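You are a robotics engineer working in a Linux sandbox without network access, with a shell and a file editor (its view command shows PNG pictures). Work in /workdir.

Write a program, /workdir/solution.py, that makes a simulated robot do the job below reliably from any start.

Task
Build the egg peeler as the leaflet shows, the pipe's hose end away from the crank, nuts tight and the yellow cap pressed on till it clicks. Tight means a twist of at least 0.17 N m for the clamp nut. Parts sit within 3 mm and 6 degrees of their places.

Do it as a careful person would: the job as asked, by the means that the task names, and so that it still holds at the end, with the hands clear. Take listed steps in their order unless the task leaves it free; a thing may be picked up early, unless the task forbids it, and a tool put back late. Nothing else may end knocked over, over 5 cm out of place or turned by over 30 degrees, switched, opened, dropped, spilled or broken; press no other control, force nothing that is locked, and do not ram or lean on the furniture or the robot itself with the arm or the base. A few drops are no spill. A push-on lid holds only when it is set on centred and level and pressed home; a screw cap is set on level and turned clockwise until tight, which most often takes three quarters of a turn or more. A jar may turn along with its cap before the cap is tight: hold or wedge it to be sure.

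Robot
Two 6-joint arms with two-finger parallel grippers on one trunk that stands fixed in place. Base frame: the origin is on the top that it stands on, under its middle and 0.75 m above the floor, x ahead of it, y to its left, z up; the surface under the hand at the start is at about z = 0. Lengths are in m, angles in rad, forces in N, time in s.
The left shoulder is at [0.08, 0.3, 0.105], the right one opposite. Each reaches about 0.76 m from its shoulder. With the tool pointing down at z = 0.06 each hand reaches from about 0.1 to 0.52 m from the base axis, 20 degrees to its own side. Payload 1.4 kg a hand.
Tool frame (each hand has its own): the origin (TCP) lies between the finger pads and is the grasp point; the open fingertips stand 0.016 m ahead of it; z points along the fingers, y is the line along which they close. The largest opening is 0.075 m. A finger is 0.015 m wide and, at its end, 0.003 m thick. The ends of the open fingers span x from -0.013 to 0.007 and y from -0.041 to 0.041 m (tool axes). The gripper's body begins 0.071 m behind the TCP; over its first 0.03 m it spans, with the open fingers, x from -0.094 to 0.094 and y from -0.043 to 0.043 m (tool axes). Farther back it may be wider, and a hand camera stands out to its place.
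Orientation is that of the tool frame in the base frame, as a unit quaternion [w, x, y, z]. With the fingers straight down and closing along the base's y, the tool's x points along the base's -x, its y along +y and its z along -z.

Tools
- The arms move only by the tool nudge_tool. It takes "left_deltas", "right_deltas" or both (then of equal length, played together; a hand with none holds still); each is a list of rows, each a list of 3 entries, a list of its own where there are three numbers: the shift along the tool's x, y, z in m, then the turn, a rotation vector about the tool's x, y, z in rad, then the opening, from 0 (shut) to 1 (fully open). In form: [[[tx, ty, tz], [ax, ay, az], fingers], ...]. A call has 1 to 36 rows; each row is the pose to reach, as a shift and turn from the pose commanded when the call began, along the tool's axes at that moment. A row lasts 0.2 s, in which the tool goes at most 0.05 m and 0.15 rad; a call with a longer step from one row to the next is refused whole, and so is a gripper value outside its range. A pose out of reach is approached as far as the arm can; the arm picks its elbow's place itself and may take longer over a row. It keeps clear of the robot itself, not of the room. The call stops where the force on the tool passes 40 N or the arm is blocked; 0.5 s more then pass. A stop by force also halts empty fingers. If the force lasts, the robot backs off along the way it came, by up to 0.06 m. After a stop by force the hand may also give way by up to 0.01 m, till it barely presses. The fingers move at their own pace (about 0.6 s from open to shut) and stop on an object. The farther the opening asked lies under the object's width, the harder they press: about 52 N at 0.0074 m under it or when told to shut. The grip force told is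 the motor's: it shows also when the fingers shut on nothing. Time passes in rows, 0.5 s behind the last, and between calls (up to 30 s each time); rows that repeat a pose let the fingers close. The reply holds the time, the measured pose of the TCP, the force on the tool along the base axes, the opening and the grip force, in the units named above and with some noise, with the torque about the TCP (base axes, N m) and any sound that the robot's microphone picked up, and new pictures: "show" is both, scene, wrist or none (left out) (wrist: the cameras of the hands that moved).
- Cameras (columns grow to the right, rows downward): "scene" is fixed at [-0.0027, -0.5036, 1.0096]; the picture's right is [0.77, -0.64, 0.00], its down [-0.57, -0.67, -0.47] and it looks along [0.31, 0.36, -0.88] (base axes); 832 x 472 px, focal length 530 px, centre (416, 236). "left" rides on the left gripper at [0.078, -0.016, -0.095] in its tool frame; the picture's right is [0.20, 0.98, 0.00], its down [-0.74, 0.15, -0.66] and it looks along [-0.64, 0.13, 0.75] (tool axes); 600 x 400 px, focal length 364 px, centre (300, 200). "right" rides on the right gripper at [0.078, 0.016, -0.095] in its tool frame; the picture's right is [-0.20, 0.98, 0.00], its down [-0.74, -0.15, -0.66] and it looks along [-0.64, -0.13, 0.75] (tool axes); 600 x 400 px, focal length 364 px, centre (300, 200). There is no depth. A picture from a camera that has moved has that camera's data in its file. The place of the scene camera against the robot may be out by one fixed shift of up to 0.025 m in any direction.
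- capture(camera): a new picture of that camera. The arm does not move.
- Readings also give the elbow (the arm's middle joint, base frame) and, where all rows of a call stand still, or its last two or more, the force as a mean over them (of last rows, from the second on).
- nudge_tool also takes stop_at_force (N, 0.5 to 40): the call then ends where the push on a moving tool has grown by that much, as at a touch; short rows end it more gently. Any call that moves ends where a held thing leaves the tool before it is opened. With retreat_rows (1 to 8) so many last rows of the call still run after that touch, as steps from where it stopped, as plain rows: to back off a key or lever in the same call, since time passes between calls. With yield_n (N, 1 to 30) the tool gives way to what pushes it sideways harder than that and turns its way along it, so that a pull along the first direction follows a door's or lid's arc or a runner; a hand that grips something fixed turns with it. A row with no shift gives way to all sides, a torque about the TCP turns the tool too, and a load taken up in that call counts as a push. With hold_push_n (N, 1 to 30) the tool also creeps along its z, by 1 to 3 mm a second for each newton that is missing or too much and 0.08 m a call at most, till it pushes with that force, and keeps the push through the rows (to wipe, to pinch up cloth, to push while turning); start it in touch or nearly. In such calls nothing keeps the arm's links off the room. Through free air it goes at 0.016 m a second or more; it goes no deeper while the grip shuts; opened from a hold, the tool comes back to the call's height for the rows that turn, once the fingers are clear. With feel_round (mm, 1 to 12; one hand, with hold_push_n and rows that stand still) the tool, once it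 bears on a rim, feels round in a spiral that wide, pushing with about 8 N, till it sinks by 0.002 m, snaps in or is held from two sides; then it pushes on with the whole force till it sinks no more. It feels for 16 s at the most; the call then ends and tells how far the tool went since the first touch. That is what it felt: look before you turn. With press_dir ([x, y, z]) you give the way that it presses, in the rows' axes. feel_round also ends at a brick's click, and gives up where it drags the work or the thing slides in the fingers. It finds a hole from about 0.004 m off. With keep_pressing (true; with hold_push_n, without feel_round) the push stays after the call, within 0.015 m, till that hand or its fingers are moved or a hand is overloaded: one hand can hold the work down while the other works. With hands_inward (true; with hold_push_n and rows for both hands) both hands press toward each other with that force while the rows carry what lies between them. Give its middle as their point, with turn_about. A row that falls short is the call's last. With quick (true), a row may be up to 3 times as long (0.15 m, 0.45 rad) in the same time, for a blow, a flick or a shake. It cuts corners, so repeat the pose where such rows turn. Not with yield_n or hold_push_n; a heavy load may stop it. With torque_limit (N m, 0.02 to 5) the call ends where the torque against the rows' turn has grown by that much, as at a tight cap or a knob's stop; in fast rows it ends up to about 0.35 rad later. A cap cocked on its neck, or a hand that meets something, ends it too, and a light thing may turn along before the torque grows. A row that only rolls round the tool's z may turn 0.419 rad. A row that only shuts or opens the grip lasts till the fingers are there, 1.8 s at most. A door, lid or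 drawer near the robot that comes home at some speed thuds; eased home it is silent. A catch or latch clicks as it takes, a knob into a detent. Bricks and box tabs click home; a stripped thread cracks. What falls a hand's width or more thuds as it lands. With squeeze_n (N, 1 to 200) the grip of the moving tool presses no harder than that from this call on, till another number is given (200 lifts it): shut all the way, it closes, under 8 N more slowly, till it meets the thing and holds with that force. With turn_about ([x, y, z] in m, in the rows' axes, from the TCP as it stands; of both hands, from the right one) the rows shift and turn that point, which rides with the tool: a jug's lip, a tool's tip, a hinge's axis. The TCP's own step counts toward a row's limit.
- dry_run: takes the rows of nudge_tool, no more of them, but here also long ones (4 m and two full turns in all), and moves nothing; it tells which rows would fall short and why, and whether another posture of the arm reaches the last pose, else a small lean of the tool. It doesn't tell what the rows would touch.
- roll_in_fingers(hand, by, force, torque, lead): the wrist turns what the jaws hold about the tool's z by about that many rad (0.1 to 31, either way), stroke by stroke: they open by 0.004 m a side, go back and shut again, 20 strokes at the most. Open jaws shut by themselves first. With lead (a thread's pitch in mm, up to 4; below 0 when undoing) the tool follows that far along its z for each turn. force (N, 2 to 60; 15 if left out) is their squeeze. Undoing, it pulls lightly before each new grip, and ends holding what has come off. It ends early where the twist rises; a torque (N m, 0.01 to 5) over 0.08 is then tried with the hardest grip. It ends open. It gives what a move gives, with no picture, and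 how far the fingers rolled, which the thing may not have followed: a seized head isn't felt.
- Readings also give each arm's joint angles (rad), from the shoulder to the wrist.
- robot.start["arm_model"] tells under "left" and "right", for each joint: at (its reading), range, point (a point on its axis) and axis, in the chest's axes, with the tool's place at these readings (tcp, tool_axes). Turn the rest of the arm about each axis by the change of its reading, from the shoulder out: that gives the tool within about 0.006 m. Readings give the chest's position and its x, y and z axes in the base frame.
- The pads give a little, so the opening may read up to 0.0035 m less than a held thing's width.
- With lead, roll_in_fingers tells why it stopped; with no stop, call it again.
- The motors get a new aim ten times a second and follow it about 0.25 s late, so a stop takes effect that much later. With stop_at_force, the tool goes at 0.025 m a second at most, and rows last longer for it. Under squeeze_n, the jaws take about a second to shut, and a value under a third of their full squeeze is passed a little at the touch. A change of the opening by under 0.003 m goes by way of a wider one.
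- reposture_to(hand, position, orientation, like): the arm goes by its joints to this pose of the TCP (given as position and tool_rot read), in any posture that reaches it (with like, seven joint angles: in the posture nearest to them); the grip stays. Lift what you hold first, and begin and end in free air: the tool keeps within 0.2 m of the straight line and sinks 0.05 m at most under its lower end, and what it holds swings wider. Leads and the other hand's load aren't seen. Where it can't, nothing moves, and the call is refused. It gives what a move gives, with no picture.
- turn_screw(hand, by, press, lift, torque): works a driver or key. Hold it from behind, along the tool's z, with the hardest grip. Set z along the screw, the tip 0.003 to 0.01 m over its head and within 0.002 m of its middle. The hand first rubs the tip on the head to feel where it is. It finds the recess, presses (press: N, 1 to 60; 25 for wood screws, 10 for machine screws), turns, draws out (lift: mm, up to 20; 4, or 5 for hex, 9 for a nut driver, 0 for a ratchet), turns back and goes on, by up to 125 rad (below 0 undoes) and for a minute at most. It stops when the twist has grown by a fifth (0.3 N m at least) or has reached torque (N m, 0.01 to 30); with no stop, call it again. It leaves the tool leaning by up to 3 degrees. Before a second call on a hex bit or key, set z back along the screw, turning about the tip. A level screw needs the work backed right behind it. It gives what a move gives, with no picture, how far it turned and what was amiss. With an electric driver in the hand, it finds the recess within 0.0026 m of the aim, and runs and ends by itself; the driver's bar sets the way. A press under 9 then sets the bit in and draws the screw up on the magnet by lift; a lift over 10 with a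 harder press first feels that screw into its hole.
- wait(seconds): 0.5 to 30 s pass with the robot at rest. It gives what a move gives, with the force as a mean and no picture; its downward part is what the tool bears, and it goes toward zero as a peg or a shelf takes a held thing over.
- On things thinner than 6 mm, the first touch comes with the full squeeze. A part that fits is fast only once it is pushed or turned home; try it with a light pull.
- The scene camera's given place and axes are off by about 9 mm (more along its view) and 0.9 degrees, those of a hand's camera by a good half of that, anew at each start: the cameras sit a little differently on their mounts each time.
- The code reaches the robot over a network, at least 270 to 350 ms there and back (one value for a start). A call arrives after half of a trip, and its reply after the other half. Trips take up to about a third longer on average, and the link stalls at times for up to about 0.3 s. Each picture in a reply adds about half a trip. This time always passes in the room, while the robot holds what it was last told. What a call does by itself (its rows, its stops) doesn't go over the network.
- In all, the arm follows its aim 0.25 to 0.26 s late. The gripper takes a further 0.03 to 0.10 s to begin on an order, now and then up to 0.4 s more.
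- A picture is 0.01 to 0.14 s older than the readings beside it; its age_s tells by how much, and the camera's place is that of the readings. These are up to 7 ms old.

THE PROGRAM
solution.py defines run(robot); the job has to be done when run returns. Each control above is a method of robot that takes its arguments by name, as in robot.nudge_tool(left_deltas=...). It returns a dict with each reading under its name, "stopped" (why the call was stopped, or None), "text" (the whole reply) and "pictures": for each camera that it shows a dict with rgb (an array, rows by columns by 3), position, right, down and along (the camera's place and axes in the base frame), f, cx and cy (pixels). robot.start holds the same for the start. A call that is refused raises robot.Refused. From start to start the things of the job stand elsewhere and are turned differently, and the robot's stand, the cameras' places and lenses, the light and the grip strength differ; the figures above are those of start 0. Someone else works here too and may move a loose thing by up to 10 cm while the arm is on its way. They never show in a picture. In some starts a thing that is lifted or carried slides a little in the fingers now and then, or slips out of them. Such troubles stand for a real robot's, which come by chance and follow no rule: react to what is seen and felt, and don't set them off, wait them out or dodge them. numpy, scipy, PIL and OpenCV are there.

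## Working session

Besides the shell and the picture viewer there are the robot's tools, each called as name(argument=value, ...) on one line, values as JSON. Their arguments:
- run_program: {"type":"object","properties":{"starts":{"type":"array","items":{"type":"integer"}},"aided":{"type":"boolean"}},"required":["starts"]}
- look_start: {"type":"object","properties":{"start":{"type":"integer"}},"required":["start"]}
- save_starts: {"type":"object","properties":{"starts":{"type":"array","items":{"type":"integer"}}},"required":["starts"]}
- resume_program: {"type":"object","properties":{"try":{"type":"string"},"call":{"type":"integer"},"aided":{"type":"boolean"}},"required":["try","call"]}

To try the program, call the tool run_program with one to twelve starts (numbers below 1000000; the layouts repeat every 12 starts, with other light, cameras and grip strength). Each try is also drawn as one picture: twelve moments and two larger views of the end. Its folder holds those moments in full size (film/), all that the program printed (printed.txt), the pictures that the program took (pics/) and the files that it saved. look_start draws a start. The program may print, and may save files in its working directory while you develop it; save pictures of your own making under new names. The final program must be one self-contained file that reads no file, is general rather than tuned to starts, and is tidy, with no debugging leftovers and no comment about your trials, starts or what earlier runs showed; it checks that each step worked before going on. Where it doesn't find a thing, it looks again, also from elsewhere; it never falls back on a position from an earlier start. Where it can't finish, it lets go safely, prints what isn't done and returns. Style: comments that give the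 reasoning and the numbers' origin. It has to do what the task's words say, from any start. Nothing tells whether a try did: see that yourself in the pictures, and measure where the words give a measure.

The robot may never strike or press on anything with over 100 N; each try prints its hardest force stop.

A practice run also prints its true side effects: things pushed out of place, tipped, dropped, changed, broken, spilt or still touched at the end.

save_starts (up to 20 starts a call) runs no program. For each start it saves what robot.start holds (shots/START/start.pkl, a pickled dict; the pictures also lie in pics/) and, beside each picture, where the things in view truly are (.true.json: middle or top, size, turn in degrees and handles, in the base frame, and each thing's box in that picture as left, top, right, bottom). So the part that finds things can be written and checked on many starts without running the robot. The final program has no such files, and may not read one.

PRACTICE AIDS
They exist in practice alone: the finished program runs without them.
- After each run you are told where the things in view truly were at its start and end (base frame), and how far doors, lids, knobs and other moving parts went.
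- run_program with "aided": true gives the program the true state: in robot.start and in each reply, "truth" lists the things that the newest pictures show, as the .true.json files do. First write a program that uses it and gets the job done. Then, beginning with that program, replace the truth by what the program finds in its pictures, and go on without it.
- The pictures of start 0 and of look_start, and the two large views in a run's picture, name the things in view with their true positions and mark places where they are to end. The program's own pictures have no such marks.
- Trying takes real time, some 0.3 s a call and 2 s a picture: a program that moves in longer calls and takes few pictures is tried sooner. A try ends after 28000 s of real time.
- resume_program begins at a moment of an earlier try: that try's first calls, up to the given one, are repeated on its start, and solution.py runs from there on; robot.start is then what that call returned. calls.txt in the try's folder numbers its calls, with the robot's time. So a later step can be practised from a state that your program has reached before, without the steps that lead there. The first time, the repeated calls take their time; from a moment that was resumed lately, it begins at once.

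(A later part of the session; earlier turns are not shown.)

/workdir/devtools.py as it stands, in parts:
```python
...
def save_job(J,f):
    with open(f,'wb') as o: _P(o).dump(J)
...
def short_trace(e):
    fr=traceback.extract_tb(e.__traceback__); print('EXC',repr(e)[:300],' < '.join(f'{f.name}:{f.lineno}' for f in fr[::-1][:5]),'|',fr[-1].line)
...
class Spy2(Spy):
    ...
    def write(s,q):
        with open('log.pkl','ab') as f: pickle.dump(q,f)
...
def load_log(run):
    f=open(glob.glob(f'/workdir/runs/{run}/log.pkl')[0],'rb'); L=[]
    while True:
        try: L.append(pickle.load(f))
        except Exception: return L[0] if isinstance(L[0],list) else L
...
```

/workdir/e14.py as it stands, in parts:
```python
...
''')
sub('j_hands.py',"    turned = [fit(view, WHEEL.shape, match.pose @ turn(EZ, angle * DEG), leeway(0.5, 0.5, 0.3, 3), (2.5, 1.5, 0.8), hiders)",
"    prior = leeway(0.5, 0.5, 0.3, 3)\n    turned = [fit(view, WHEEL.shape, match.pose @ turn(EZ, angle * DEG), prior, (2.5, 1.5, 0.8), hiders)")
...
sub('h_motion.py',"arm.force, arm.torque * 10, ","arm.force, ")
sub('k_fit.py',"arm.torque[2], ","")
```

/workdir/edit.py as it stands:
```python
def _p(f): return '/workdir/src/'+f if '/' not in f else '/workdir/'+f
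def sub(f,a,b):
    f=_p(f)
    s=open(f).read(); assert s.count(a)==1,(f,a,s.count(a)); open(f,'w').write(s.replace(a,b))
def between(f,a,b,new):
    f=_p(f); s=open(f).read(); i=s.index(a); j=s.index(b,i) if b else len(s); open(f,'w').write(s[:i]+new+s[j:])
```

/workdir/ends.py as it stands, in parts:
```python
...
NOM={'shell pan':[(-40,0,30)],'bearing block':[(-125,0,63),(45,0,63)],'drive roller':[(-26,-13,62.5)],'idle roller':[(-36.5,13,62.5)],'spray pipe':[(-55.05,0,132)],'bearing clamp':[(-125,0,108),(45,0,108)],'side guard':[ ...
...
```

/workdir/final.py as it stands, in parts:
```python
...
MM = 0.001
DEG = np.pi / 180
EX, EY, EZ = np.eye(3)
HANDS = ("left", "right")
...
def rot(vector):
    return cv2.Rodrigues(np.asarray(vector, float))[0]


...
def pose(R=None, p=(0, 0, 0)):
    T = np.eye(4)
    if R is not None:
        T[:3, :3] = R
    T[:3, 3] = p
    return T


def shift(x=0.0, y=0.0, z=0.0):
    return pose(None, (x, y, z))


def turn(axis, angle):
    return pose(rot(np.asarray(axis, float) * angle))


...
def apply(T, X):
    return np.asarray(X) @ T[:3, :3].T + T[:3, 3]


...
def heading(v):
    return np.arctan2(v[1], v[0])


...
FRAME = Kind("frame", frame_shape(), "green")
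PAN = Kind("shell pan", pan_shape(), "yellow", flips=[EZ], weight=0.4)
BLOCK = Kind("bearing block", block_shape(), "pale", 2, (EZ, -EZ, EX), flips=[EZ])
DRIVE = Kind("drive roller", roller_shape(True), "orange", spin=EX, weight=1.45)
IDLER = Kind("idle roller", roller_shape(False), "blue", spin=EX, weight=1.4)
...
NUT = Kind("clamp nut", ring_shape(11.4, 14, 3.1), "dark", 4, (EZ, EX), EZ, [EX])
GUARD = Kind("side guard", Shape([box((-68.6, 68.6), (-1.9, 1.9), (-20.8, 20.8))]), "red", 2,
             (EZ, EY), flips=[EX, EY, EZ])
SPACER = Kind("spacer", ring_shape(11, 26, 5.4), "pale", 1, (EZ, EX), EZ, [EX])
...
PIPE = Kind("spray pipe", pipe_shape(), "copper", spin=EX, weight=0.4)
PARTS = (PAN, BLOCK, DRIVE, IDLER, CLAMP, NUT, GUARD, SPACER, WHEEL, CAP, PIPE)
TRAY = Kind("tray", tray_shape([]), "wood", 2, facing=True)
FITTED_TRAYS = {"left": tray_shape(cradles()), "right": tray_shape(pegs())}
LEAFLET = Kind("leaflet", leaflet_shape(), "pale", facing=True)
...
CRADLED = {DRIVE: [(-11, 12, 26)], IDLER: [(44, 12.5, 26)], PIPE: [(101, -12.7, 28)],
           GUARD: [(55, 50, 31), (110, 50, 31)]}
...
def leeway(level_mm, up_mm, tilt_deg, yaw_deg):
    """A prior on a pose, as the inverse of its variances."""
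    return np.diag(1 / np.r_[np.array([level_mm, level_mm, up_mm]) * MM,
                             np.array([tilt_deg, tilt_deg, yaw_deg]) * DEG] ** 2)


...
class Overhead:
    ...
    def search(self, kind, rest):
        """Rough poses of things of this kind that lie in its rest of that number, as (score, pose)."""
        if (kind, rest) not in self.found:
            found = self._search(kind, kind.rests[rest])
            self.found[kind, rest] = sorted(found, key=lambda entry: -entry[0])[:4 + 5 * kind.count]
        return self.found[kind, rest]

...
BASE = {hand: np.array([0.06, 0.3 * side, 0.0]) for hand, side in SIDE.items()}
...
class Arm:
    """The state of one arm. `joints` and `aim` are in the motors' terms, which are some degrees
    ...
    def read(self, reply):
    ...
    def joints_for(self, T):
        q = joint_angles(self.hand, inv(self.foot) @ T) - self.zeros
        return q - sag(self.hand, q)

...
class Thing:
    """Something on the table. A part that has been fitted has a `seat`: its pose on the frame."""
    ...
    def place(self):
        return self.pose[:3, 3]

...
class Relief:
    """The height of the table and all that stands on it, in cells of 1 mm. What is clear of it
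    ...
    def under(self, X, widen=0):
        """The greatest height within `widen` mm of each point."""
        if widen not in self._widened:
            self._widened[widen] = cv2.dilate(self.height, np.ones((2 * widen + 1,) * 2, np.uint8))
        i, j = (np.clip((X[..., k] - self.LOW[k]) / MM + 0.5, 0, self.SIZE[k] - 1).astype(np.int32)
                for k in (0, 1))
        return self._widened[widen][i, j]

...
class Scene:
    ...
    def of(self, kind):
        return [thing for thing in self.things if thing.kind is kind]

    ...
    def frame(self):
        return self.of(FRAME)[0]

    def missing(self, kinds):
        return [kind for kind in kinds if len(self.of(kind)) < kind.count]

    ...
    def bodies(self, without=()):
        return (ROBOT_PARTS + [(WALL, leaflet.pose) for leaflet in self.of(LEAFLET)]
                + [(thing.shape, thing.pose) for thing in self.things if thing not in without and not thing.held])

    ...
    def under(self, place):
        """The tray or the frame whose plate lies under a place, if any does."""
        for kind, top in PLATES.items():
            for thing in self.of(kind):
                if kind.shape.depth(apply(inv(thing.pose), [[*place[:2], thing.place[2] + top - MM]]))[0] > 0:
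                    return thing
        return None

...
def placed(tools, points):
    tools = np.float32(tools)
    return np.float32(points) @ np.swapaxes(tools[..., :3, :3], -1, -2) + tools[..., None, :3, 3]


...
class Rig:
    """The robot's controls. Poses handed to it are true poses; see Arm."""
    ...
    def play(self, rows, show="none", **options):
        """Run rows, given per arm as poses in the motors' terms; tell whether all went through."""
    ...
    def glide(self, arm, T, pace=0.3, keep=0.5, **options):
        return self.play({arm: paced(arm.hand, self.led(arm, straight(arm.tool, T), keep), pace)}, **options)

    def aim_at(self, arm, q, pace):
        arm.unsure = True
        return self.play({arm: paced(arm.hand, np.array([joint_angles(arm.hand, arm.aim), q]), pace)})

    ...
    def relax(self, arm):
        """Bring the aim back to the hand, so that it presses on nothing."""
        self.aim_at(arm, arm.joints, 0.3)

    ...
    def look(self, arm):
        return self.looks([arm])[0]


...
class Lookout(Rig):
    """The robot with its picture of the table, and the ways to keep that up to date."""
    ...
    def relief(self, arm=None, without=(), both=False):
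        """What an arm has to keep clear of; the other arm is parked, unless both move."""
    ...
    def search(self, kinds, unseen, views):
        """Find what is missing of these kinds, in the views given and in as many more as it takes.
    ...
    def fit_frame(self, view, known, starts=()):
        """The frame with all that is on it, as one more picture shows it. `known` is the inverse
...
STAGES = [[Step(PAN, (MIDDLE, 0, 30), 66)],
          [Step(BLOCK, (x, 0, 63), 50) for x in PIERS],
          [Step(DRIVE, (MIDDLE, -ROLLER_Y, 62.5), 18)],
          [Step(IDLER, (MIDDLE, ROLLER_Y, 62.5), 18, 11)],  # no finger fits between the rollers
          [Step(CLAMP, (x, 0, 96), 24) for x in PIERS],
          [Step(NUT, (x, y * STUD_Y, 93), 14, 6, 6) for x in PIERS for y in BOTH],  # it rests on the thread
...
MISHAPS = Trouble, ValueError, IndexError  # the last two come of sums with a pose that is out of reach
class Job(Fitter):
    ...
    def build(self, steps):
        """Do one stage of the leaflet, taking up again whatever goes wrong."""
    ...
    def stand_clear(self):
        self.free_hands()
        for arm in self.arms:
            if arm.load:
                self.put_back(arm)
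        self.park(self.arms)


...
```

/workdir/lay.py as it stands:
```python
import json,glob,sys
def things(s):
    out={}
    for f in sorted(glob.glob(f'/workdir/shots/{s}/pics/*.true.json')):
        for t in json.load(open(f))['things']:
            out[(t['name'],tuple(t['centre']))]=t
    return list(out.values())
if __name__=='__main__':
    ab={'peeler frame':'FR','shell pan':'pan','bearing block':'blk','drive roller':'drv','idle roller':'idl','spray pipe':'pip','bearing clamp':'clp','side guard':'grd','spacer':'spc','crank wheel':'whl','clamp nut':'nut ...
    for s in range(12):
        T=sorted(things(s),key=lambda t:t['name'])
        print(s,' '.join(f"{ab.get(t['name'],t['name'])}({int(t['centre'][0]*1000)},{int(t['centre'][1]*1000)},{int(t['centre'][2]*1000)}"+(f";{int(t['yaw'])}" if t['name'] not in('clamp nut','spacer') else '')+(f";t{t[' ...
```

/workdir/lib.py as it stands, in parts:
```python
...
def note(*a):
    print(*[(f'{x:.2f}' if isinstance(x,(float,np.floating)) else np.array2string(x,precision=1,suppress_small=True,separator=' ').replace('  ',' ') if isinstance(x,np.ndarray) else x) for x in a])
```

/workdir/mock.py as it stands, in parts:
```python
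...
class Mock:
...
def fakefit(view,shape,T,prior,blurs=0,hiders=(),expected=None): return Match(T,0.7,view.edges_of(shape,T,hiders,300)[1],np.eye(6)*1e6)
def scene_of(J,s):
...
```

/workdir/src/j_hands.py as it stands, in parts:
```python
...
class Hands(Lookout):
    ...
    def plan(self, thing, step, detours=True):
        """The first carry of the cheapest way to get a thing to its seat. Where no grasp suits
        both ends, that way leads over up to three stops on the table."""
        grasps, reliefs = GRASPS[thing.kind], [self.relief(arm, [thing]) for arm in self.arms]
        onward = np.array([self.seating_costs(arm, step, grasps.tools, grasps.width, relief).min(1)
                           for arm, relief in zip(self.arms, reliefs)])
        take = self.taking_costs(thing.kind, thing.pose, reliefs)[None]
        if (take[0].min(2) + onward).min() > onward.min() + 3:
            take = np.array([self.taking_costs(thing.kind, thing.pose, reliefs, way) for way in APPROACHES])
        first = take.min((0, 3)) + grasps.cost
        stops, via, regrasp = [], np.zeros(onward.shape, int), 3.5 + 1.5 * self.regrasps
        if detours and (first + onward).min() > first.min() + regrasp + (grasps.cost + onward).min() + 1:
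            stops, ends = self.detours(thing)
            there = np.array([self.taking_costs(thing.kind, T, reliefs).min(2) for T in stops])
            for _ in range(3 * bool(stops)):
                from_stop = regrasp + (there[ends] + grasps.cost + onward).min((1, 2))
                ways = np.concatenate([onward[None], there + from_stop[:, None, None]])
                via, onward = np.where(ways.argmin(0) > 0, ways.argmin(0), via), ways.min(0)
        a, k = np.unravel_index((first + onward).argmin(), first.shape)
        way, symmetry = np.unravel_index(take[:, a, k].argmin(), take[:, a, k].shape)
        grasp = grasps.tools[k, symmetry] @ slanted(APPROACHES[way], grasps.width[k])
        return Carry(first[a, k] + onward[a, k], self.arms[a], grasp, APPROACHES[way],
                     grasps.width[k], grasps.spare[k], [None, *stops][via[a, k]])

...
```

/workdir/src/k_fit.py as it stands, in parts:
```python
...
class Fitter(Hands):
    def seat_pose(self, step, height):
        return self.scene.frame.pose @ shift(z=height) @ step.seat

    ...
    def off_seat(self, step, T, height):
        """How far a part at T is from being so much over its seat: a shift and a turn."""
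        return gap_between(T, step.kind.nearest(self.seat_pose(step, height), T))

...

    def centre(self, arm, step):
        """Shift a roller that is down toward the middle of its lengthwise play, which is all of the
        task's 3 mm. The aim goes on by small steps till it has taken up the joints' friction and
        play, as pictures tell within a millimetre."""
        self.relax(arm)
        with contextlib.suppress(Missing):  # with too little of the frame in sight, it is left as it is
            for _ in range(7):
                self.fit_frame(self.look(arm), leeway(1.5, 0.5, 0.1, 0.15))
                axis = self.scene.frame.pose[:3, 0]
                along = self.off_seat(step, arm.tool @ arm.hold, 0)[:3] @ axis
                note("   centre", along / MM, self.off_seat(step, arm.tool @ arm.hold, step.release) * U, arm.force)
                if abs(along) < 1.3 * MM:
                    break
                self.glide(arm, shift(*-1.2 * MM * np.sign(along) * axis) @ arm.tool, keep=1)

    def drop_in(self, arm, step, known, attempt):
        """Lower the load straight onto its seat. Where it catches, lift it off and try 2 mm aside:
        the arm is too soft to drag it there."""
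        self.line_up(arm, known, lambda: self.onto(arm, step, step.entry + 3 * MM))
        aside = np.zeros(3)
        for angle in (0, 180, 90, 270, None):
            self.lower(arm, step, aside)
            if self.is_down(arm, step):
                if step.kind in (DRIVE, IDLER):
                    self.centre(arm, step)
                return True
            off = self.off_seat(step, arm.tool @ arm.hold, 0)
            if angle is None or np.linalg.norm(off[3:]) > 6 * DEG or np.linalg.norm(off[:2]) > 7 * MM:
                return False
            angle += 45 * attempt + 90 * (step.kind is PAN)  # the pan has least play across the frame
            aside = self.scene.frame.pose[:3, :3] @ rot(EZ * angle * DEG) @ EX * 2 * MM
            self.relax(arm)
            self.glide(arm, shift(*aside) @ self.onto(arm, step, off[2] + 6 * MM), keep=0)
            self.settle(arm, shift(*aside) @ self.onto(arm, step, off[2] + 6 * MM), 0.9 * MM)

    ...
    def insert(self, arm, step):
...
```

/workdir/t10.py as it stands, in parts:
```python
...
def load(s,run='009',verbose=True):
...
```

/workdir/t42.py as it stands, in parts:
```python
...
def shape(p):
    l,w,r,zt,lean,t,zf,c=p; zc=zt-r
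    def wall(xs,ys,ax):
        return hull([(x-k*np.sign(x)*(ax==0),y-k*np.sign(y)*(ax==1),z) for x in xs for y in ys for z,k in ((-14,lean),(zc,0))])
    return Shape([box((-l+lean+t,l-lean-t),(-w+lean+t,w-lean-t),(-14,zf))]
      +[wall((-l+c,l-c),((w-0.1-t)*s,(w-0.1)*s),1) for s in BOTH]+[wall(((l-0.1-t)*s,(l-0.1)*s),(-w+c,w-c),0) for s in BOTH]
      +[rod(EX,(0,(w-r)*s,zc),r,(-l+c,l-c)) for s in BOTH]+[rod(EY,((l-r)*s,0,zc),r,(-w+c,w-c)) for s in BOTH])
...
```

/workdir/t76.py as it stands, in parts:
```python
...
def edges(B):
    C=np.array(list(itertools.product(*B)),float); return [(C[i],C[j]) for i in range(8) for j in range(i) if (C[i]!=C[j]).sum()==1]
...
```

View /tmp/c.png

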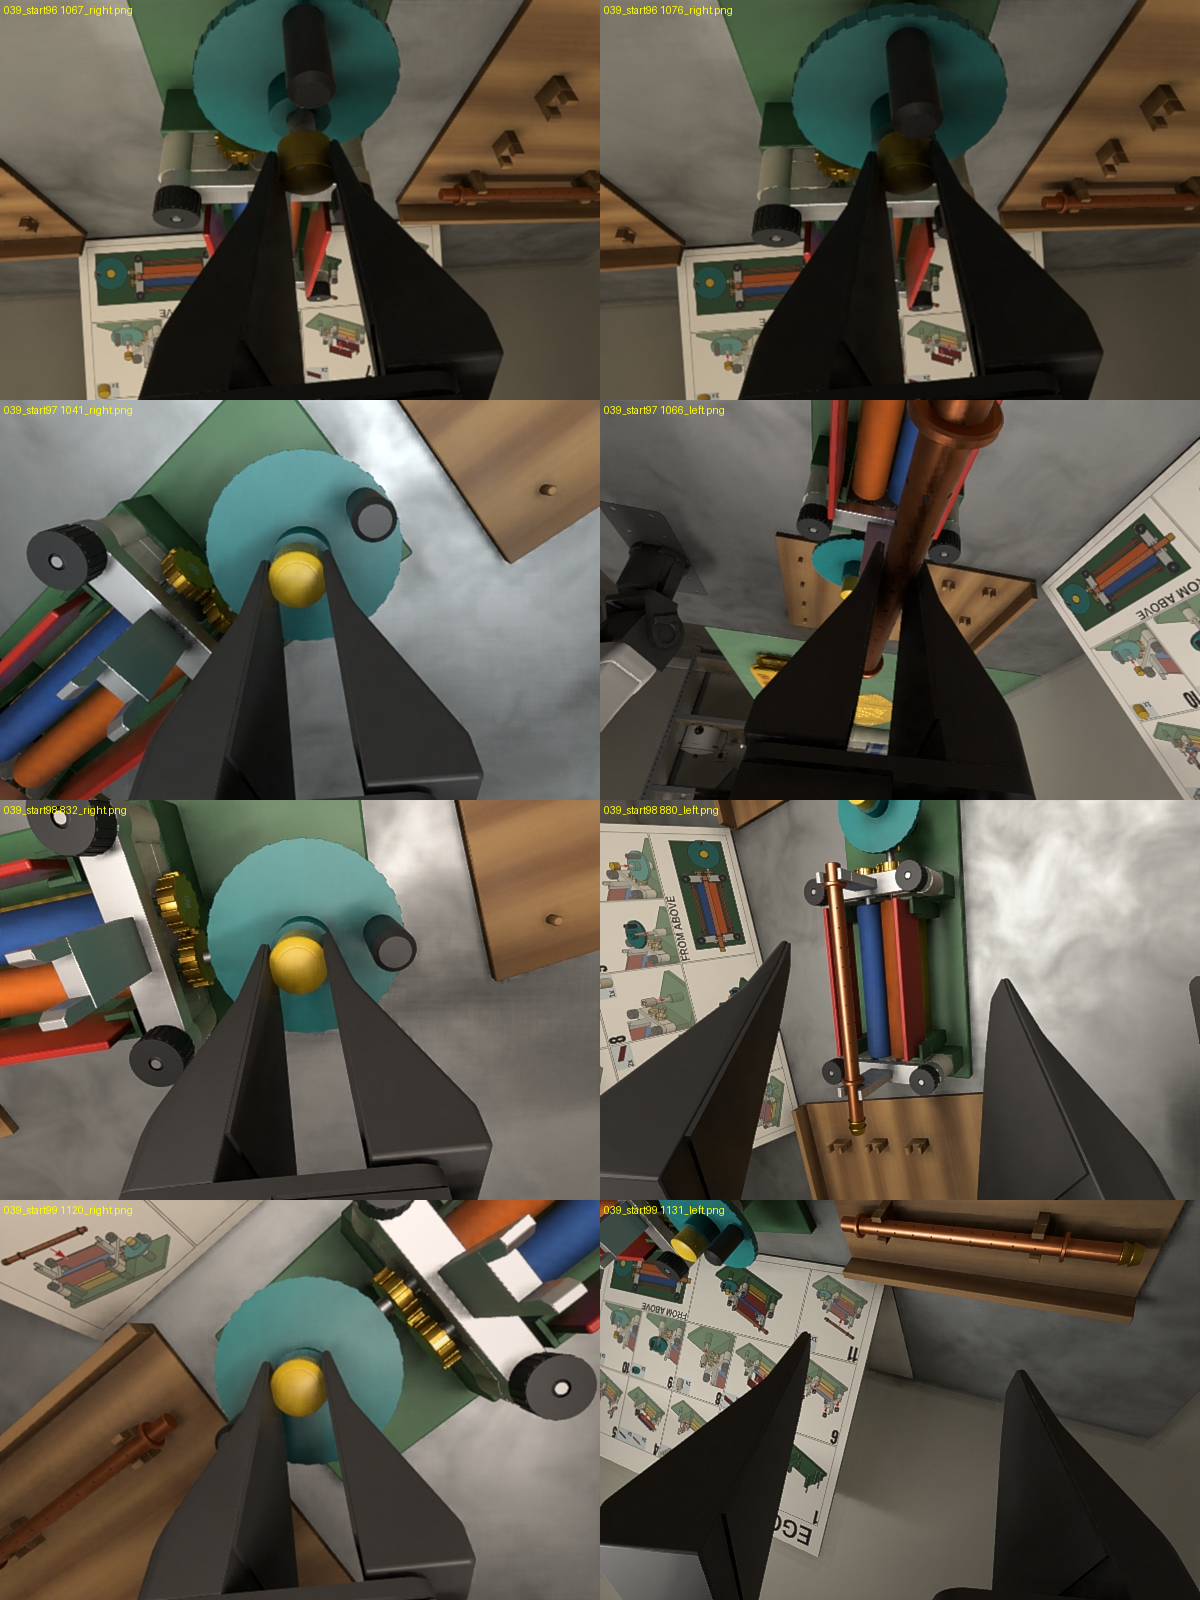

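```bash
cd /workdir; cat > t123.py <<'E'
from mock import *
for s in range(12):
    R=Mock(s); J=Job(R); scene_of(J,s); sc=J.scene
    tr=sc.of(TRAY); sh=tr[0].place[1]+0.32
    print(s,'stand %.3f'%sh,'x %.3f'%tr[0].place[0],'frame',(sc.frame.place[:2]-[0,sh]).round(3),round(heading(sc.frame.pose[:,0])/DEG),'ltray',(tr[1].place[:2]-[0,sh]).round(3),round(heading(tr[1].pose[:,0])/DEG))
    print('    ',' '.join(f"{t.kind.name.split()[-1][:3]}({t.place[0]*100:.0f},{(t.place[1]-sh)*100:.0f}{'s' if t.pose[2,2]<0.5 else ''})" for t in sc.things if t.kind in PARTS and t.kind is not GUARD))
E
python t123.py; (time python mock.py q 0) 2>&1 | tail -5
```

```text
0 stand 0.050 x 0.380 frame [0.38 0.01] 176 ltray [0.36 0.28] -5
     pan(11,43) blo(28,35) blo(24,15) rol(35,30) rol(41,29) cla(36,-14) cla(35,-49) nut(18,-45) nut(40,-39) nut(23,-18s) nut(13,-22) spa(18,-50) whe(58,-49) pip(46,26) cap(28,-7)
1 stand 0.000 x 0.380 frame [ 0.33 -0.01] -90 ltray [0.36 0.31] 2
     pan(16,43) blo(17,21) blo(45,8) rol(35,32) rol(41,33) cla(35,-31) cla(9,-42) nut(9,3) nut(21,1) nut(15,-23) nut(44,-8) spa(25,-24) whe(41,-43) cap(15,-38) pip(47,30)
2 stand 0.100 x 0.380 frame [0.33 0.01] -100 ltray [0.38 0.31] 0
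     pan(27,28) blo(37,48) blo(13,5) rol(37,32) rol(42,32) cla(32,-50) cla(15,-11) nut(38,-25) nut(21,-26) nut(30,-31) nut(36,-30) spa(34,-20) whe(50,-48) cap(16,-20) pip(57,36)
3 stand -0.100 x 0.380 frame [ 0.45 -0.  ] 94 ltray [0.38 0.31] 0
     pan(26,27) blo(26,15) blo(11,-3) rol(37,32) rol(42,32) cla(28,-1) cla(11,-37) nut(38,-51) nut(34,-46s) nut(30,-22) nut(26,-48) spa(19,-32s) whe(32,-30) pip(48,30) cap(30,10)
4 stand 0.000 x 0.380 frame [0.38 0.  ] 107 ltray [0.38 0.31] 0
     pan(19,28) blo(34,47) blo(32,25) rol(37,32) rol(42,32) cla(18,-29) cla(11,-47) nut(32,-23) nut(24,4) nut(22,-50) spa(60,-25) whe(41,-44) pip(48,30) nut(28,0) cap(28,-4)
5 stand 0.000 x 0.380 frame [ 0.33 -0.01] -90 ltray [0.38 0.31] 0
     pan(16,24) blo(20,40) blo(12,-2) rol(37,32) rol(42,32) cla(47,-8) cla(32,-25) nut(22,-7) nut(12,-44) nut(17,-11) nut(27,-48) spa(52,-26) whe(41,-42) pip(31,35) cap(18,-6)
6 stand -0.100 x 0.380 frame [ 0.33 -0.02] 38 ltray [0.38 0.31] 0
     pan(23,41) blo(8,19) blo(26,24) rol(37,32) rol(42,32) cla(30,-26) cla(33,-43) nut(23,-45) nut(18,-20) nut(42,-47) spa(26,-40) whe(45,-39) pip(48,30) nut(28,10) cap(32,10)
7 stand 0.100 x 0.380 frame [0.34 0.06] -175 ltray [0.38 0.31] 1
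     pan(19,36) blo(32,37) blo(21,20) rol(37,32) rol(42,32) cla(31,-21) cla(27,-10) nut(12,-27) nut(10,-22) nut(41,-32) nut(13,-6) spa(16,-15) whe(42,-44) pip(48,30) cap(28,-14)
8 stand 0.157 x 0.364 frame [0.32 0.01] -89 ltray [0.36 0.31] 4
     pan(15,34) blo(18,22) blo(47,6) rol(35,32) rol(40,33) cla(49,-9) cla(23,-50) nut(20,-2) nut(16,-22) nut(6,-32) nut(24,-37) spa(20,9) whe(46,-48) pip(47,41) cap(16,-6)
9 stand 0.100 x 0.330 frame [ 0.28 -0.03] -89 ltray [0.33 0.31] 0
     pan(16,37) blo(21,29) blo(58,33) rol(32,32) rol(37,32) cla(12,-30) cla(25,-34) nut(21,-50) nut(41,-45) nut(13,-3) spa(17,-12) whe(53,-30) pip(46,28) nut(38,-10) cap(24,-22)
10 stand 0.000 x 0.380 frame [ 0.31 -0.02] -93 ltray [0.38 0.31] 0
     pan(23,45) blo(32,43) blo(44,-3) rol(37,32) rol(42,32) cla(19,-6) cla(29,-28) nut(19,-38) nut(32,-44) nut(12,-17) nut(19,-45) spa(13,-25) whe(41,-47) cap(60,-25) pip(50,-1)
11 stand 0.100 x 0.380 frame [0.36 0.04] 172 ltray [0.38 0.31] 0
     pan(26,35) blo(15,31) blo(32,25) rol(37,32) rol(42,32) cla(35,-17) cla(38,-11) nut(27,-36) nut(27,-50) nut(22,-16) nut(23,-8) spa(14,0) whe(41,-41) pip(48,30) cap(18,-4)
panL0 bloL0 bloL8 rolL0 rolL6 claR0 claR2 nutR2 tr135.0 nutR3 tl135.0 nutL3 tr82.5 nutL7 tl105.0 guaR1 guaR3 spaR0 wheR3 capL1 pipL0 | t 1357 calls 623 cpu 66

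real	1m11.690s
user	1m2.295s
sys	0m6.019s
```

```bash
cd /workdir; cat > mockr.py <<'E'
# the planner on random layouts like the twelve
from mock import *
def random_scene(J,seed):
    g=np.random.default_rng(seed); sc=J.scene; sh=g.choice([0,0,0.05,-0.05,0.1,-0.1,0.157,-0.157]); X=g.choice([0.38,0.38,0.38,0.364,0.33])
    leaf=Thing(LEAFLET,shift(X+0.175,sh)); tr=Thing(TRAY,shift(X,sh-0.32)); tr.shape=FITTED_TRAYS['right']; tl=Thing(TRAY,shift(X,sh+0.31)@turn(EZ,g.normal()*2*DEG)); tl.shape=FITTED_TRAYS['left']
    sc.things+=[leaf,tr,tl]
    while True:
        T=shift(g.uniform(0.27,0.46),sh+g.uniform(-0.06,0.06))@turn(EZ,g.uniform(0,6.283)); P=apply(T,FRAME.shape.edges[:,:3])
        if J.relief().under(P,12).max()<1e-3 and P[:,0].max()<X+0.16 and np.hypot(P[:,0],P[:,1]).min()>0.12: break
    sc.things.insert(0,Thing(FRAME,T))
    for k,tray in ((DRIVE,tl),(IDLER,tl),(GUARD,tr),(PIPE,tl)):
        if k is PIPE and g.random()<0.35: continue
        for p in CRADLED[k]: sc.things.append(Thing(k,tray.pose@shift(*np.array(p)*MM)@turn(EZ,-np.pi/2),1))
    for k in sorted(PARTS,key=lambda k:-k.radius):
        while sc.missing([k]):
            rel=J.relief(); left=k in (PAN,BLOCK,PIPE); rest=k.rests[-1] if k in (NUT,SPACER) and g.random()<0.07 else k.rests[0]
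            while True:
                T=shift(g.uniform(0.05,0.6),sh+(g.uniform(-0.05,0.5) if left else g.uniform(-0.51,0.1)))@turn(EZ,g.uniform(0,6.283))@rest
                P=apply(T,np.vstack([k.shape.edges[:,:3],k.shape.body])); gr=rel.under(P).min(); d=min(np.linalg.norm(T[:2,3]-BASE[h][:2]) for h in HANDS)
                if rel.under(P,10).max()<gr+5e-4 and gr<0.009 and 0.115<d<0.54 and np.linalg.norm(T[:2,3])>0.12 and min(np.abs(P[:,:2]-BASE[h][:2]).__truediv__([0.05,0.11]).max(1).min() for h in HANDS)>1: break
            sc.things.append(Thing(k,shift(z=gr)@T,1))
    return f'stand {sh} x {X} frame {(sc.frame.place[:2]*100).round()} {heading(sc.frame.pose[:,0])/DEG:.0f}'
if __name__=='__main__':
  lib.fit=fakefit; lib.slid=lambda v,s,T,*a:T; lib.rate=lambda v,k,T,h,b,p:fakefit(v,k.shape,T,p,b,h)
  def _seek(s,k,p): s.scene.things+= [t for t in s.all if t.kind is k and t not in s.scene.things]
  lib.Lookout.seek=_seek
  lib.Rig.push=lambda s,arm,T,force,place=None: s.aim_at(arm,arm.joints_for(T),0.18); lib.Arm.orders=lambda s,a:a
  for s in map(int,sys.argv[2:]):
    R=Mock(0); J=Job(R); t0=time.time(); head=random_scene(J,s); J.all=list(J.scene.things); out=[]
    def nt(*a):
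        if sys.argv[1]=='v' and not a[0].startswith(' ') or sys.argv[1]=='vv': note(*a)
        if a[0]=='PICK': out.append(f"{a[1].split()[-1][:3]}{a[2][0].upper()}{a[3]:.0f}"+('>' if a[-1] is not False else ''))
        if a[0]=='TURN': out.append(f"t{a[1][0]}{a[2]:.0f}")
        if a[0]=='TROUBLE':
            th=getattr(a[1],'thing',None); out.append(f"!{a[1]}"[:50]+(f'@{(th.place[:2]*100).round()}' if th else ''))
            if sys.argv[1]!='q': short_trace(a[1])
    lib.note=nt
    for steps in STAGES[:int(os.environ.get('UPTO',99))]:
        try: J.build(steps)
        except MISHAPS as e:
            out.append('FAIL'); save_job(J,f'/tmp/fail{s}_{steps[0].kind.name.split()[-1]}.pkl')
            for a in J.arms:
                if a.load: a.load.held=False; a.load=None; a.opening=1.
            for st in steps:
                if st not in J.done:
                    th=J.placed.get(st) or [t for t in J.all if t.kind is st.kind and t.seat is None][0]; th.seat,th.pose=st.seat,J.seat_pose(st,0)
                    if th not in J.scene.things: J.scene.things.append(th)
    try: J.stand_clear()
    except MISHAPS as e: out.append(f'NOTCLEAR {e}')
    print('==',s,head,'|',' '.join(k for k,_ in itertools.groupby(out)),'| cpu',int(time.time()-t0),flush=True)
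E
(timeout 1500 python mockr.py q $(seq 0 2 38) > /tmp/m0.txt 2>&1 &); (timeout 1500 python mockr.py q $(seq 1 2 39) > /tmp/m1.txt 2>&1 &) ; sleep 500; cat /tmp/m0.txt /tmp/m1.txt | cut -c1-420
```

```text
(no output)
```

```bash
cd /workdir; cat /tmp/m0.txt /tmp/m1.txt | cut -c1-420; ps aux | grep mockr | head -5; cmp final.py solution.py && echo same
```

```text
agent    23872  0.0  0.0   7696  3304 ?        S    02:12   0:00 timeout 1500 python mockr.py q 0 2 4 6 8 10 12 14 16 18 20 22 24 26 28 30 32 34 36 38
agent    23875  0.0  0.0   7696  3220 ?        S    02:12   0:00 timeout 1500 python mockr.py q 1 3 5 7 9 11 13 15 17 19 21 23 25 27 29 31 33 35 37 39
agent    24211  0.0  0.0   4320  2608 ?        S    02:30   0:00 grep mockr
same
```

```bash
cd /workdir; kill 23878 23879; python - <<'E'
s=open('mockr.py').read()
s=s.replace("    while True:\n        T=shift(g.uniform(0.27","    rel=Relief(sc.bodies())\n    while True:\n        T=shift(g.uniform(0.27").replace("J.relief().under(P,12)","rel.under(P,12)")
open('mockr.py','w').write(s)
E
timeout 100 python - <<'E'
from mockr import *
for s in range(6):
    t=time.time(); J=Job(Mock(0)); print(random_scene(J,s),round(time.time()-t,1))
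E
```

```text
stand 0.157 x 0.364 frame [27. 20.] 12 0.9
stand -0.05 x 0.38 frame [37. -7.] -76 0.9
stand 0.157 x 0.38 frame [32. 18.] -158 0.9
stand 0.157 x 0.38 frame [35. 15.] 58 1.0
stand -0.1 x 0.33 frame [ 36. -11.] -76 0.9
stand -0.1 x 0.33 frame [ 31. -11.] -9 0.9
```

```bash
cd /workdir; (timeout 1500 python mockr.py q $(seq 0 2 38) > /tmp/m0.txt 2>&1 &); (timeout 1500 python mockr.py q $(seq 1 2 39) > /tmp/m1.txt 2>&1 &) ; sleep 330; cat /tmp/m0.txt /tmp/m1.txt | cut -c1-460
```

```text
== 0 stand 0.157 x 0.364 frame [27. 20.] 12 | panL0 bloL0 bloL6> bloR1 rolL1 rolL4 claL0 claR3 nutL2 tl135 nutL2 tl128 nutR2 tl120 nutL5 tl75 guaL1 guaR1 spaL0 wheR4> wheL0 capR5> capL1 pipL1 | cpu 79
== 2 stand 0.157 x 0.38 frame [32. 18.] -158 | panL7 bloL0 bloL1 rolL0 rolL6 claR1 claL2 nutL2 tl135 nutL2 tl135 nutR3 tl135 nutR7> nutL2 tl135 guaR1 guaL1 spaR0 wheL1 capL1 pipL2 | cpu 66
== 4 stand -0.1 x 0.33 frame [ 36. -11.] -76 | panL1 bloR0 bloL1 rolL0 rolL6 claR0 nutR2 tr135 nutR2 tr90 nutR2 tr135 nutR3 tl135 guaR0 spaR0 wheR2 capR1 pipL0 | cpu 57
== 6 stand -0.05 x 0.38 frame [34. -7.] -5 | panL0 bloL0 bloR1 rolL0 rolL4 claR0 nutR2 tr135 nutR2 tr135 nutR2 tr135 nutL2 tl128 guaR0 spaR0 wheR6 capR1 pipL1 | cpu 64
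== 1 stand -0.05 x 0.38 frame [37. -7.] -76 | panL0 bloR0 bloL0 rolL0 rolL6 claR0 nutL2 tl135 nutR2 tr135 nutL2 tl135 nutR8 tr75 guaR0 guaR1 spaR0 wheR0 capR1 pipR2 | cpu 62
== 3 stand 0.157 x 0.38 frame [35. 15.] 58 | panL0 bloL0 rolL0 rolL4 claL0 claR2 nutL2 tl135 nutL2 tl135 nutL2 tl90 nutR2 tl90 guaR1 spaL4 wheR5> wheL1 capL3 pipL1 | cpu 66
== 5 stand -0.1 x 0.33 frame [ 31. -11.] -9 | panL1 bloL1 bloR1 rolL0 rolL4 claR0 nutR2 tr135 nutR2 tr135 nutR2 tr135 nutR2 tl128 guaR0 spaR0 wheR4 capR1 pipL1 | cpu 58
== 7 stand -0.157 x 0.364 frame [ 32. -19.] 160 | panR0 bloR0 bloR1 rolR1 rolR7 claR2 claL3 nutR2 tr135 nutR2 tr135 nutR2 tr135 nutR5 tr135 guaR0 spaR0 wheR0 capR1 pipR2 | cpu 66
```

```bash
cd /workdir; cat /tmp/m0.txt /tmp/m1.txt | grep -c "=="; cat /tmp/m0.txt /tmp/m1.txt | grep -v "^== [0-7] " | cut -c1-520; ps aux | grep -c "mockr.py"
```

```text
40
== 8 stand -0.1 x 0.38 frame [ 34. -11.] 134 | panL4 bloR0 bloL2 rolL2 rolR7 claR0 nutR2 tr90 nutR2 tr135 nutR3 tr135 nutR3 tr135 guaR0 spaR0 wheR1 capR2 pipR2 | cpu 63
== 10 stand 0.157 x 0.33 frame [33. 17.] -89 | panL0 bloL0 rolL0 rolL4 claL0 nutR3 tl135 nutR5 tl135 nutL7 tl135 nutR7> nutL2 tl135 guaL1 spaR0 wheR6> wheL1 capL1 pipL1 | cpu 80
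== 12 stand 0.1 x 0.38 frame [31. 12.] 41 | panL0 bloL0 bloL2 rolL0 rolL4 claL1 claR2 nutR2 tl128 nutL2 tl135 nutR2 tl135 nutR4 tl90 guaR0 spaL0 wheR5> wheL1 capR6> capL2 pipL1 | cpu 76
== 14 stand 0.0 x 0.33 frame [36.  1.] -91 | panL0 bloL1 rolL0 rolL5 claR0 claR2 nutR2 tl135 nutR2 tr90 nutL2 tl135 nutR5 tl135 guaR0 guaR1 spaR0 wheR1 capR1 pipL3 | cpu 62
== 16 stand 0.1 x 0.38 frame [29.  8.] -136 | panL0 bloL0 bloL4 rolL0 rolL8> rolR5 claL0 nutR2 tl90 nutR2 tl135 nutL3 tl135 nutR7> nutL2 tl135 guaR0 guaR1 spaR0 wheR1 capL1 pipL2 | cpu 83
== 18 stand -0.157 x 0.38 frame [ 32. -21.] -11 | panR0 bloR0 bloR2 rolL2 rolL5 claR0 nutR2 tr120 nutR2 tr128 nutR2 tr135 nutR3 tr112 guaR0 spaR0 wheR5 capR1 pipL2 | cpu 62
== 20 stand -0.157 x 0.38 frame [ 29. -15.] 147 | panR0 bloR0 bloL1 rolR2 rolR7 claR0 nutR2 tr135 nutR2 tr135 nutR2 tr105 nutR4 tr135 guaR0 spaR0 wheR1 capR1 pipR2 | cpu 66
== 22 stand 0.157 x 0.38 frame [29. 18.] 165 | panL0 bloL0 bloL3 rolL0 rolL4 claL0 claL1 nutL2 tl135 nutL2 tl135 nutR2 tl112 nutR3 tl135 guaL1 guaL3 spaL0 wheL2 capR6> capL2 pipL0 | cpu 64
== 24 stand -0.05 x 0.38 frame [35.  0.] 11 | panL0 bloL1 bloL2 rolL0 rolL4 claR0 claL0 nutR2 tr128 nutR2 tr135 nutR2 tr128 nutL2 tl135 guaR0 spaR1 wheR5> wheL2 capR6 pipL0 | cpu 65
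== 26 stand 0.157 x 0.38 frame [38. 12.] -178 | panL0 bloL2 bloL3 rolL0 rolL6 claL0 claL1 nutL2 tl135 nutR2 tr135 nutL3 tr82 nutL3 tl112 guaR1 guaL1 spaR0 wheL1 capL1 pipL7> pipL2 | cpu 71
== 28 stand -0.1 x 0.33 frame [ 30. -12.] 80 | panL4> panR0 bloR0 bloL1 rolL2 rolL5 claR0 nutR2 tr90 nutR3 tl135 nutR3 tr135 nutR6 tr90 guaR0 spaR0 wheR1 capR1 pipL3 | cpu 75
== 30 stand 0.0 x 0.38 frame [29.  1.] -78 | panL0 bloL0 bloL1 rolL0 rolL5 claR0 claL0 nutR2 tr135 nutL2 tl135 nutR2 tr135 nutR3 tl135 guaR0 spaR0 wheR4 capR1 pipL0 | cpu 64
== 32 stand -0.157 x 0.38 frame [ 37. -14.] -31 | panR0 bloL2 bloR4 rolL1 rolL5 claR0 nutR2 tr128 nutR2 tr135 nutR2 tr135 nutR3 tr135 guaR0 spaR0 wheR2 capR1 pipL1 | cpu 64
== 34 stand 0.0 x 0.38 frame [32.  2.] 174 | panL0 bloL1 bloL2 rolL0 rolL7 claR0 claL1 nutL2 tl135 nutR2 tr135 nutR2 tr128 nutL2 tl120 guaR0 guaR1 spaR0 wheR1 capR3 pipL0 | cpu 65
== 36 stand -0.05 x 0.38 frame [37. -5.] -45 | panL0 bloL1 bloR2 rolL0 rolL5 claR0 nutR2 tr135 nutR3 tl90 nutR3 tl135 nutR4 tr135 guaR1 guaR4 spaR0 wheR5> wheR1 capR2 pipL6 | cpu 81
== 38 stand 0.0 x 0.38 frame [36. -1.] 174 | panL1 bloR0 bloR2 rolL0 rolL7 claL0 claR1 nutR2 tl135 nutR4 tr128 nutR4 tl105 nutR4 tr135 guaR0 guaR1 spaL0 wheR2 capR1 pipL3 | cpu 67
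== 9 stand -0.05 x 0.33 frame [28. -6.] 175 | panL2 bloL0 bloR1 rolL0 rolL7> rolR4 claR0 nutR2 tr135 nutR2 tr135 nutR2 tr135 nutR3 tl128 guaR0 spaR1 wheR3 capR1 pipL6> pipR2 | cpu 85
== 11 stand 0.0 x 0.38 frame [37.  4.] -162 | panL1 bloL0 bloL1 rolL0 rolL9 claR0 claL3 nutR2 tl135 nutR2 tr135 nutL2 tl135 nutR9> nutL3 tr105 guaR0 guaR1 spaR0 wheR3 capL1 pipL1 | cpu 73
== 13 stand -0.157 x 0.33 frame [ 29. -12.] 179 | panL3 bloR0 bloR1 rolR0 rolR6 claR0 nutR2 tr128 nutR2 tr135 nutR2 tr135 nutR2 tl105 guaR0 spaR0 wheR1 capR3 pipL3 | cpu 64
== 15 stand -0.157 x 0.364 frame [ 34. -21.] -154 | panR0 bloL2 bloR2 rolR1 rolR6 claR0 claR2 nutR2 tr135 nutR2 tr135 nutR2 tr135 nutR2 tr135 guaR0 spaR1 wheR1 capR1 pipL9> pipR2 | cpu 72
== 17 stand -0.1 x 0.33 frame [ 38. -12.] 77 | panR0 bloR1 bloL1 rolL3 rolL5 claR0 claR2 nutR2 tr135 nutR2 tl135 nutR2 tr90 nutR7> nutR3 tr135 guaR0 spaR0 wheL5> wheL1 capR1 pipL3 | cpu 74
== 19 stand 0.1 x 0.38 frame [35.  9.] -139 | panL0 bloL0 bloL1 rolL0 rolL10> rolR6 claL0 nutL2 tl135 nutR2 tl82 nutR2 tl135 nutL3 tl68 guaR1 spaR0 wheR1 capR1 pipL1 | cpu 73
== 21 stand 0.05 x 0.364 frame [35.  7.] 159 | panL0 bloL0 bloL4 rolL0 rolL5 claL0 claR1 nutL2 tl135 nutR2 tr128 nutR2 tr135 nutL3 tl105 guaR1 guaR4> guaL0 spaR1 wheR5> wheL1 capR3 pipL3 | cpu 71
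== 23 stand 0.0 x 0.364 frame [34. -5.] 164 | panR0 bloL1 bloR2 rolL0 rolL7 claR0 claR1 nutL2 tl135 nutR2 tr135 nutR2 tr135 nutR5 tl90 guaR0 spaL0 wheR1 capR2 pipL6> pipR2 | cpu 70
== 25 stand 0.1 x 0.38 frame [31.  8.] 1 | panL8 bloL0 rolL0 rolL3 claL0 claR0 nutR2 tl135 nutL2 tl135 nutL2 tl135 nutR12 tr135 guaR0 guaR1 spaR1 wheR6> wheL1 capR2 pipL4 | cpu 67
== 27 stand 0.0 x 0.364 frame [29. -2.] -25 | panL0 bloL1 bloL4 rolL0 rolL4 claR0 nutR2 tl135 nutR2 tl128 nutR3 tr135 nutR10> nutL3 tl135 guaR0 guaR1 spaR0 wheR5> wheR1 capR3 pipL0 | cpu 71
== 29 stand -0.157 x 0.38 frame [ 37. -19.] 47 | panR0 bloL2 bloR2 rolL3 rolL4 claR0 nutR2 tr120 nutR2 tr135 nutR2 tr128 nutR2 tr135 guaR0 spaR0 wheR2 capR1 pipR2 | cpu 56
== 31 stand 0.1 x 0.33 frame [38. 11.] 84 | panL0 bloL1 bloL3 rolL0 rolL4 claL0 nutR2 tl135 nutR2 tr68 nutR7> nutL2 tl135 nutR8> nutL2 tl135 guaR0 guaR1 spaL0 wheR5> wheL0 capL1 pipL1 | cpu 82
== 33 stand -0.157 x 0.38 frame [ 34. -13.] -165 | panR1 bloR1 bloL2 rolL1 rolR6 claR0 claR2 nutR2 tr98 nutR2 tr135 nutR2 tl105 nutR2 tr105 guaR0 spaR0 wheR2 capR1 pipL3 | cpu 58
== 35 stand 0.0 x 0.38 frame [38.  1.] 37 | panR0 bloL1 bloL4> bloR0 rolL1 rolL4 claR0 claL0 nutR2 tl135 nutL2 tl135 nutR2 tr135 nutR3 tr98 guaR0 spaR5> spaL0 wheR5> wheL2 capR8> capL3 pipL1 | cpu 103
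== 37 stand 0.0 x 0.364 frame [29. -2.] -74 | panL0 bloR0 bloL0 rolL0 rolL5 claR0 nutR2 tr135 nutR2 tr135 nutR2 tr135 nutR2 tl135 guaR0 spaR0 wheR2 capR1 pipL0 | cpu 59
== 39 stand -0.157 x 0.38 frame [ 30. -18.] -151 | panR1 bloR1 bloL2 rolL1 rolR6 claR1 claR2 nutR2 tl128 nutR2 tr135 nutR2 tr135 nutR2 tr135 guaR0 spaR1 wheR1 capR2 pipR2 | cpu 57
1
```

```bash
cd /workdir; grep -B12 -A6 "slipped out" runs/032_start8/notes.txt | cut -c1-150 | head -44; echo ......; grep -B10 -A5 "slipped out" runs/033_start20/notes.txt | cut -c1-150 | head -30; echo ......; grep -H "thud" runs/*/notes.txt | cut -c1-200; python - <<'E'
import glob,re
for f in sorted(glob.glob('/workdir/runs/03[2-8]*/notes.txt')):
    cur=''; out=[]
    for l in open(f):
        if ' PICK ' in l: cur=' '.join(l.split()[3:5])
        m=re.search(r'  load ([\d.]+) ([\d.]+) \[([^\]]*)\]',l)
        if m and float(m[1])>0.3:
            v=[float(x) for x in m[3].split()]
            if (v[0]**2+v[1]**2+v[2]**2)**.5>4.5 or abs(v[4])>8: out.append(f'{l.split()[0]}:{cur} {v[0]:.0f},{v[2]:.0f},{v[4]:.0f}d')
    if out: print(f.split('/')[-2],' | '.join(out)[:300])
E
```

```text
440 1048    along [85.5 80.6 81.3 73.1 77.0 71.3 71.5] [1.1 -1.1 3.7 -7.3 12.8 -17.3 19.0]
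440 1048  seated shell pan 0.85 0.48 [2.9 -1.1 -2.7 -0.3 0.0 -0.2]
442 1056   frame 0.71 0.76 [-0.3 -0.7 0.4 -0.1 -0.1 -0.0]
442 1056    along [91.0 90.8 87.9 79.7 81.8 72.8 80.4] [-1.3 -1.4 0.7 -9.4 15.1 -19.2 16.2]
442 1056  seated shell pan 0.91 0.53 [1.3 1.3 -2.7 -0.3 0.0 -0.0]
442 1056 TROUBLE the shell pan is not down on its seat
446 1073  study shell pan ['l', 'l'] 0.72 [-0.8 0.2 3.5 0.4 -0.0 0.4] [285, 274]
449 1085  see shell pan left 0.75 0.62 [0.7 0.0 -2.2 0.0 0.0 -0.3] [0.0 -2.3 -0.0]
449 1085 PICK shell pan left 0.08 [322.1 204.2 28.9] [-2.7 0.0 8.6] [0.0 -1.7 -9.8] False
452 1090  see shell pan left 0.68 0.70 [0.2 0.0 -0.1 -0.0 -0.0 -0.0] [0.0 -2.6 -0.0]
455 1095  gap 53.10 54.00 off [0.3 0.0 0.7 -0.1 -0.1 -0.1]
456 1098    !  stopped in row 11 (left hand): the held thing left the tool; the commanded pose is now the measured one
459 1102 TROUBLE the shell pan has slipped out
545 1451 TROUBLE no shell pan is to be seen
576 1583  study shell pan ['r', 'r'] 0.35 [-1.0 -0.9 1.8 -2.7 -1.1 0.2] [319, 300]
576 1583 TROUBLE no hand can take the shell pan
616 1771  study shell pan ['r', 'r'] 0.28 [25.0 2.6 0.2 -7.2 -0.5 -0.5] [288, 298]
616 1771 TROUBLE the shell pan is not where it was
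Traceback (most recent call last):
......
588 1593  seated clamp nut 0.75 0.91 [-0.3 -0.5 0.2 0.5 -0.3 -0.0]
588 1593 TIGHT 6.35
595 1612  study clamp nut ['r', 'r'] 0.72 [1.1 -2.2 0.1 0.4 0.3 -0.0] [308, 270]
597 1618  see clamp nut right 0.81 1.00 [-0.7 -2.3 0.9 -0.0 0.0 0.0] [0.0 0.0 0.0]
597 1618   face 0.99 0.12 1.29
597 1618 PICK clamp nut right 5.46 [57.4 -169.3 9.9] [2.3 2.7 13.4] [-2.4 -3.3 -9.1] False
600 1623  see clamp nut right 0.81 1.00 [0.3 -0.4 0.1 0.0 0.0 -0.0] [0.0 0.0 0.0]
600 1623   face 0.97 0.06 1.47
604 1629  gap 22.70 22.80 off [-0.5 -0.6 -0.4 -0.2 -0.1 -0.2]
605 1632    !  stopped in row 6 (right hand): the held thing left the tool; the commanded pose is now the measured one
608 1641 TROUBLE the clamp nut has slipped out
627 1708  study clamp nut ['r', 'r'] 0.76 [1.2 -0.2 0.5 0.5 -0.5 -0.0] [312, 361]
629 1714  see clamp nut right 0.82 1.00 [-1.5 -2.0 1.1 -0.0 0.0 0.0] [0.0 0.0 0.0]
629 1714   face 0.98 0.14 1.12
629 1714 PICK clamp nut right 9.61 [58.6 -175.2 9.2] [-0.0 -0.1 11.2] [-0.4 -1.7 -9.8] False
631 1719 TROUBLE a move was cut short: out of reach
......
runs/026_start0/notes.txt:128 380    ! thud, thud 
032_start3 840:clamp nut -1,-1,-8d
032_start5 138:shell pan 1,6,-1d
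033_start20 332:bearing clamp -10,27,-0d
033_start23 293:bearing clamp 4,3,-11d
035_start13 311:bearing clamp -2,1,-9d
035_start21 288:bearing clamp -5,-6,5d
037_start18 150:bearing block 2,12,4d
038_start20 146:bearing block -0,5,-2d
```

```bash
cd /workdir; python - <<'E'
from edit import *
sub('j_hands.py','''        stops, via, regrasp = [], np.zeros(onward.shape, int), 3.5 + 1.5 * self.regrasps
''','''        stops, via, regrasp = [], np.zeros(onward.shape, int), 3.5 + 1.5 * self.regrasps
        regrasp += 8 * (thing.kind is GUARD)  # stood on its edge, it easily falls over
''')
between('k_fit.py','    def centre(self, arm, step):','    def drop_in(','''    def centre(self, arm, step):
        """Shift a roller that is down to the middle of its lengthwise play, which is all of the task's
        3 mm. The aim goes on by millimetres till pictures show that the hand has followed: up to 4 mm
        go into the joints' friction and play."""
        self.relax(arm)
        with contextlib.suppress(Missing):  # with too little of the frame in sight, it is left as it is
            for _ in range(8):
                self.fit_frame(self.look(arm), leeway(1.5, 0.5, 0.1, 0.15))
                axis = self.scene.frame.pose[:3, 0]
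                along = self.off_seat(step, arm.tool @ arm.hold, 0)[:3] @ axis
                note("   centre", along / MM, self.off_seat(step, arm.tool @ arm.hold, step.release) * U, arm.force)
                if abs(along) < 0.8 * MM:
                    break
                self.glide(arm, shift(*-MM * np.sign(along) * axis) @ arm.tool, keep=1)

''')
E
(timeout 200 python mockr.py q 21 > /tmp/m0.txt 2>&1 &) ; cat > t124.py <<'E'
# accuracy of the side view after letting go
from devtools import *
import ends,re
E=[]
for f in sorted(glob.glob('runs/03[4578]_*/notes.txt')):
    run=f.split('/')[1]; L=load_log(run); fr=None; tr={}
    for r in L[1:]:
        T=r.get('truth',[])
        if not r.get('pictures') or r['call'][0]>330: continue
        fs=[t for t in T if t['name']=='peeler frame']
        if fs: fr=fs[0]
        for t in T:
            if fr and t['name'] in ('drive roller','idle roller'):
                tr[r['call'][0],t['name']]=(((np.array(t['centre'])*1000-np.r_[fr['centre'][:2],0]*1000)@rot(EZ*np.radians(fr['yaw']))-ends.NOM[t['name']][0]),np.radians(fr['yaw']))
    for l in open(f):
        m=re.search(r'(\d+) \d+  seated (drive roller|idle roller) \S+ \S+ \[([^\]]*)\]',l)
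        if m and (int(m[1]),m[2]) in tr:
            d,a=tr[int(m[1]),m[2]]; v=np.array(m[3].split(),float)[:3]@rot(EZ*a); E.append((v[0],d[0],d[1]))
E=np.array(E); print(len(E),'rms true',E[:,1].std().round(2),'lateral',np.sqrt((E[:,2]**2).mean()).round(2),'rms err',np.sqrt(((E[:,0]-E[:,1])**2).mean()).round(2)); print(E[:,:2].T.round(1))
E
python t124.py; sleep 30; cat /tmp/m0.txt
```

```text
32 rms true 1.21 lateral 0.76 rms err 0.51
[[-0.4  1.   2.1 -0.4 -1.3  0.4 -0.3  0.9  0.2 -0.8 -1.9 -0.9 -2.  -0.5 -1.1 -0.8  1.   0.2 -1.6 -0.3  0.6  0.8 -0.4  0.1 -1.1 -1.5 -0.6  0.3 -0.4  0.8  1.8 -1. ]
 [-0.2  1.5  2.  -0.1 -2.   0.3 -0.2  0.7  0.  -1.5 -2.4 -1.4 -2.1 -0.5 -1.2 -1.3  1.  -0.1 -1.8 -0.8  0.8  0.7  1.  -0.2 -1.7 -2.1 -0.1  1.5 -0.2  0.7  1.1 -1.7]]
```

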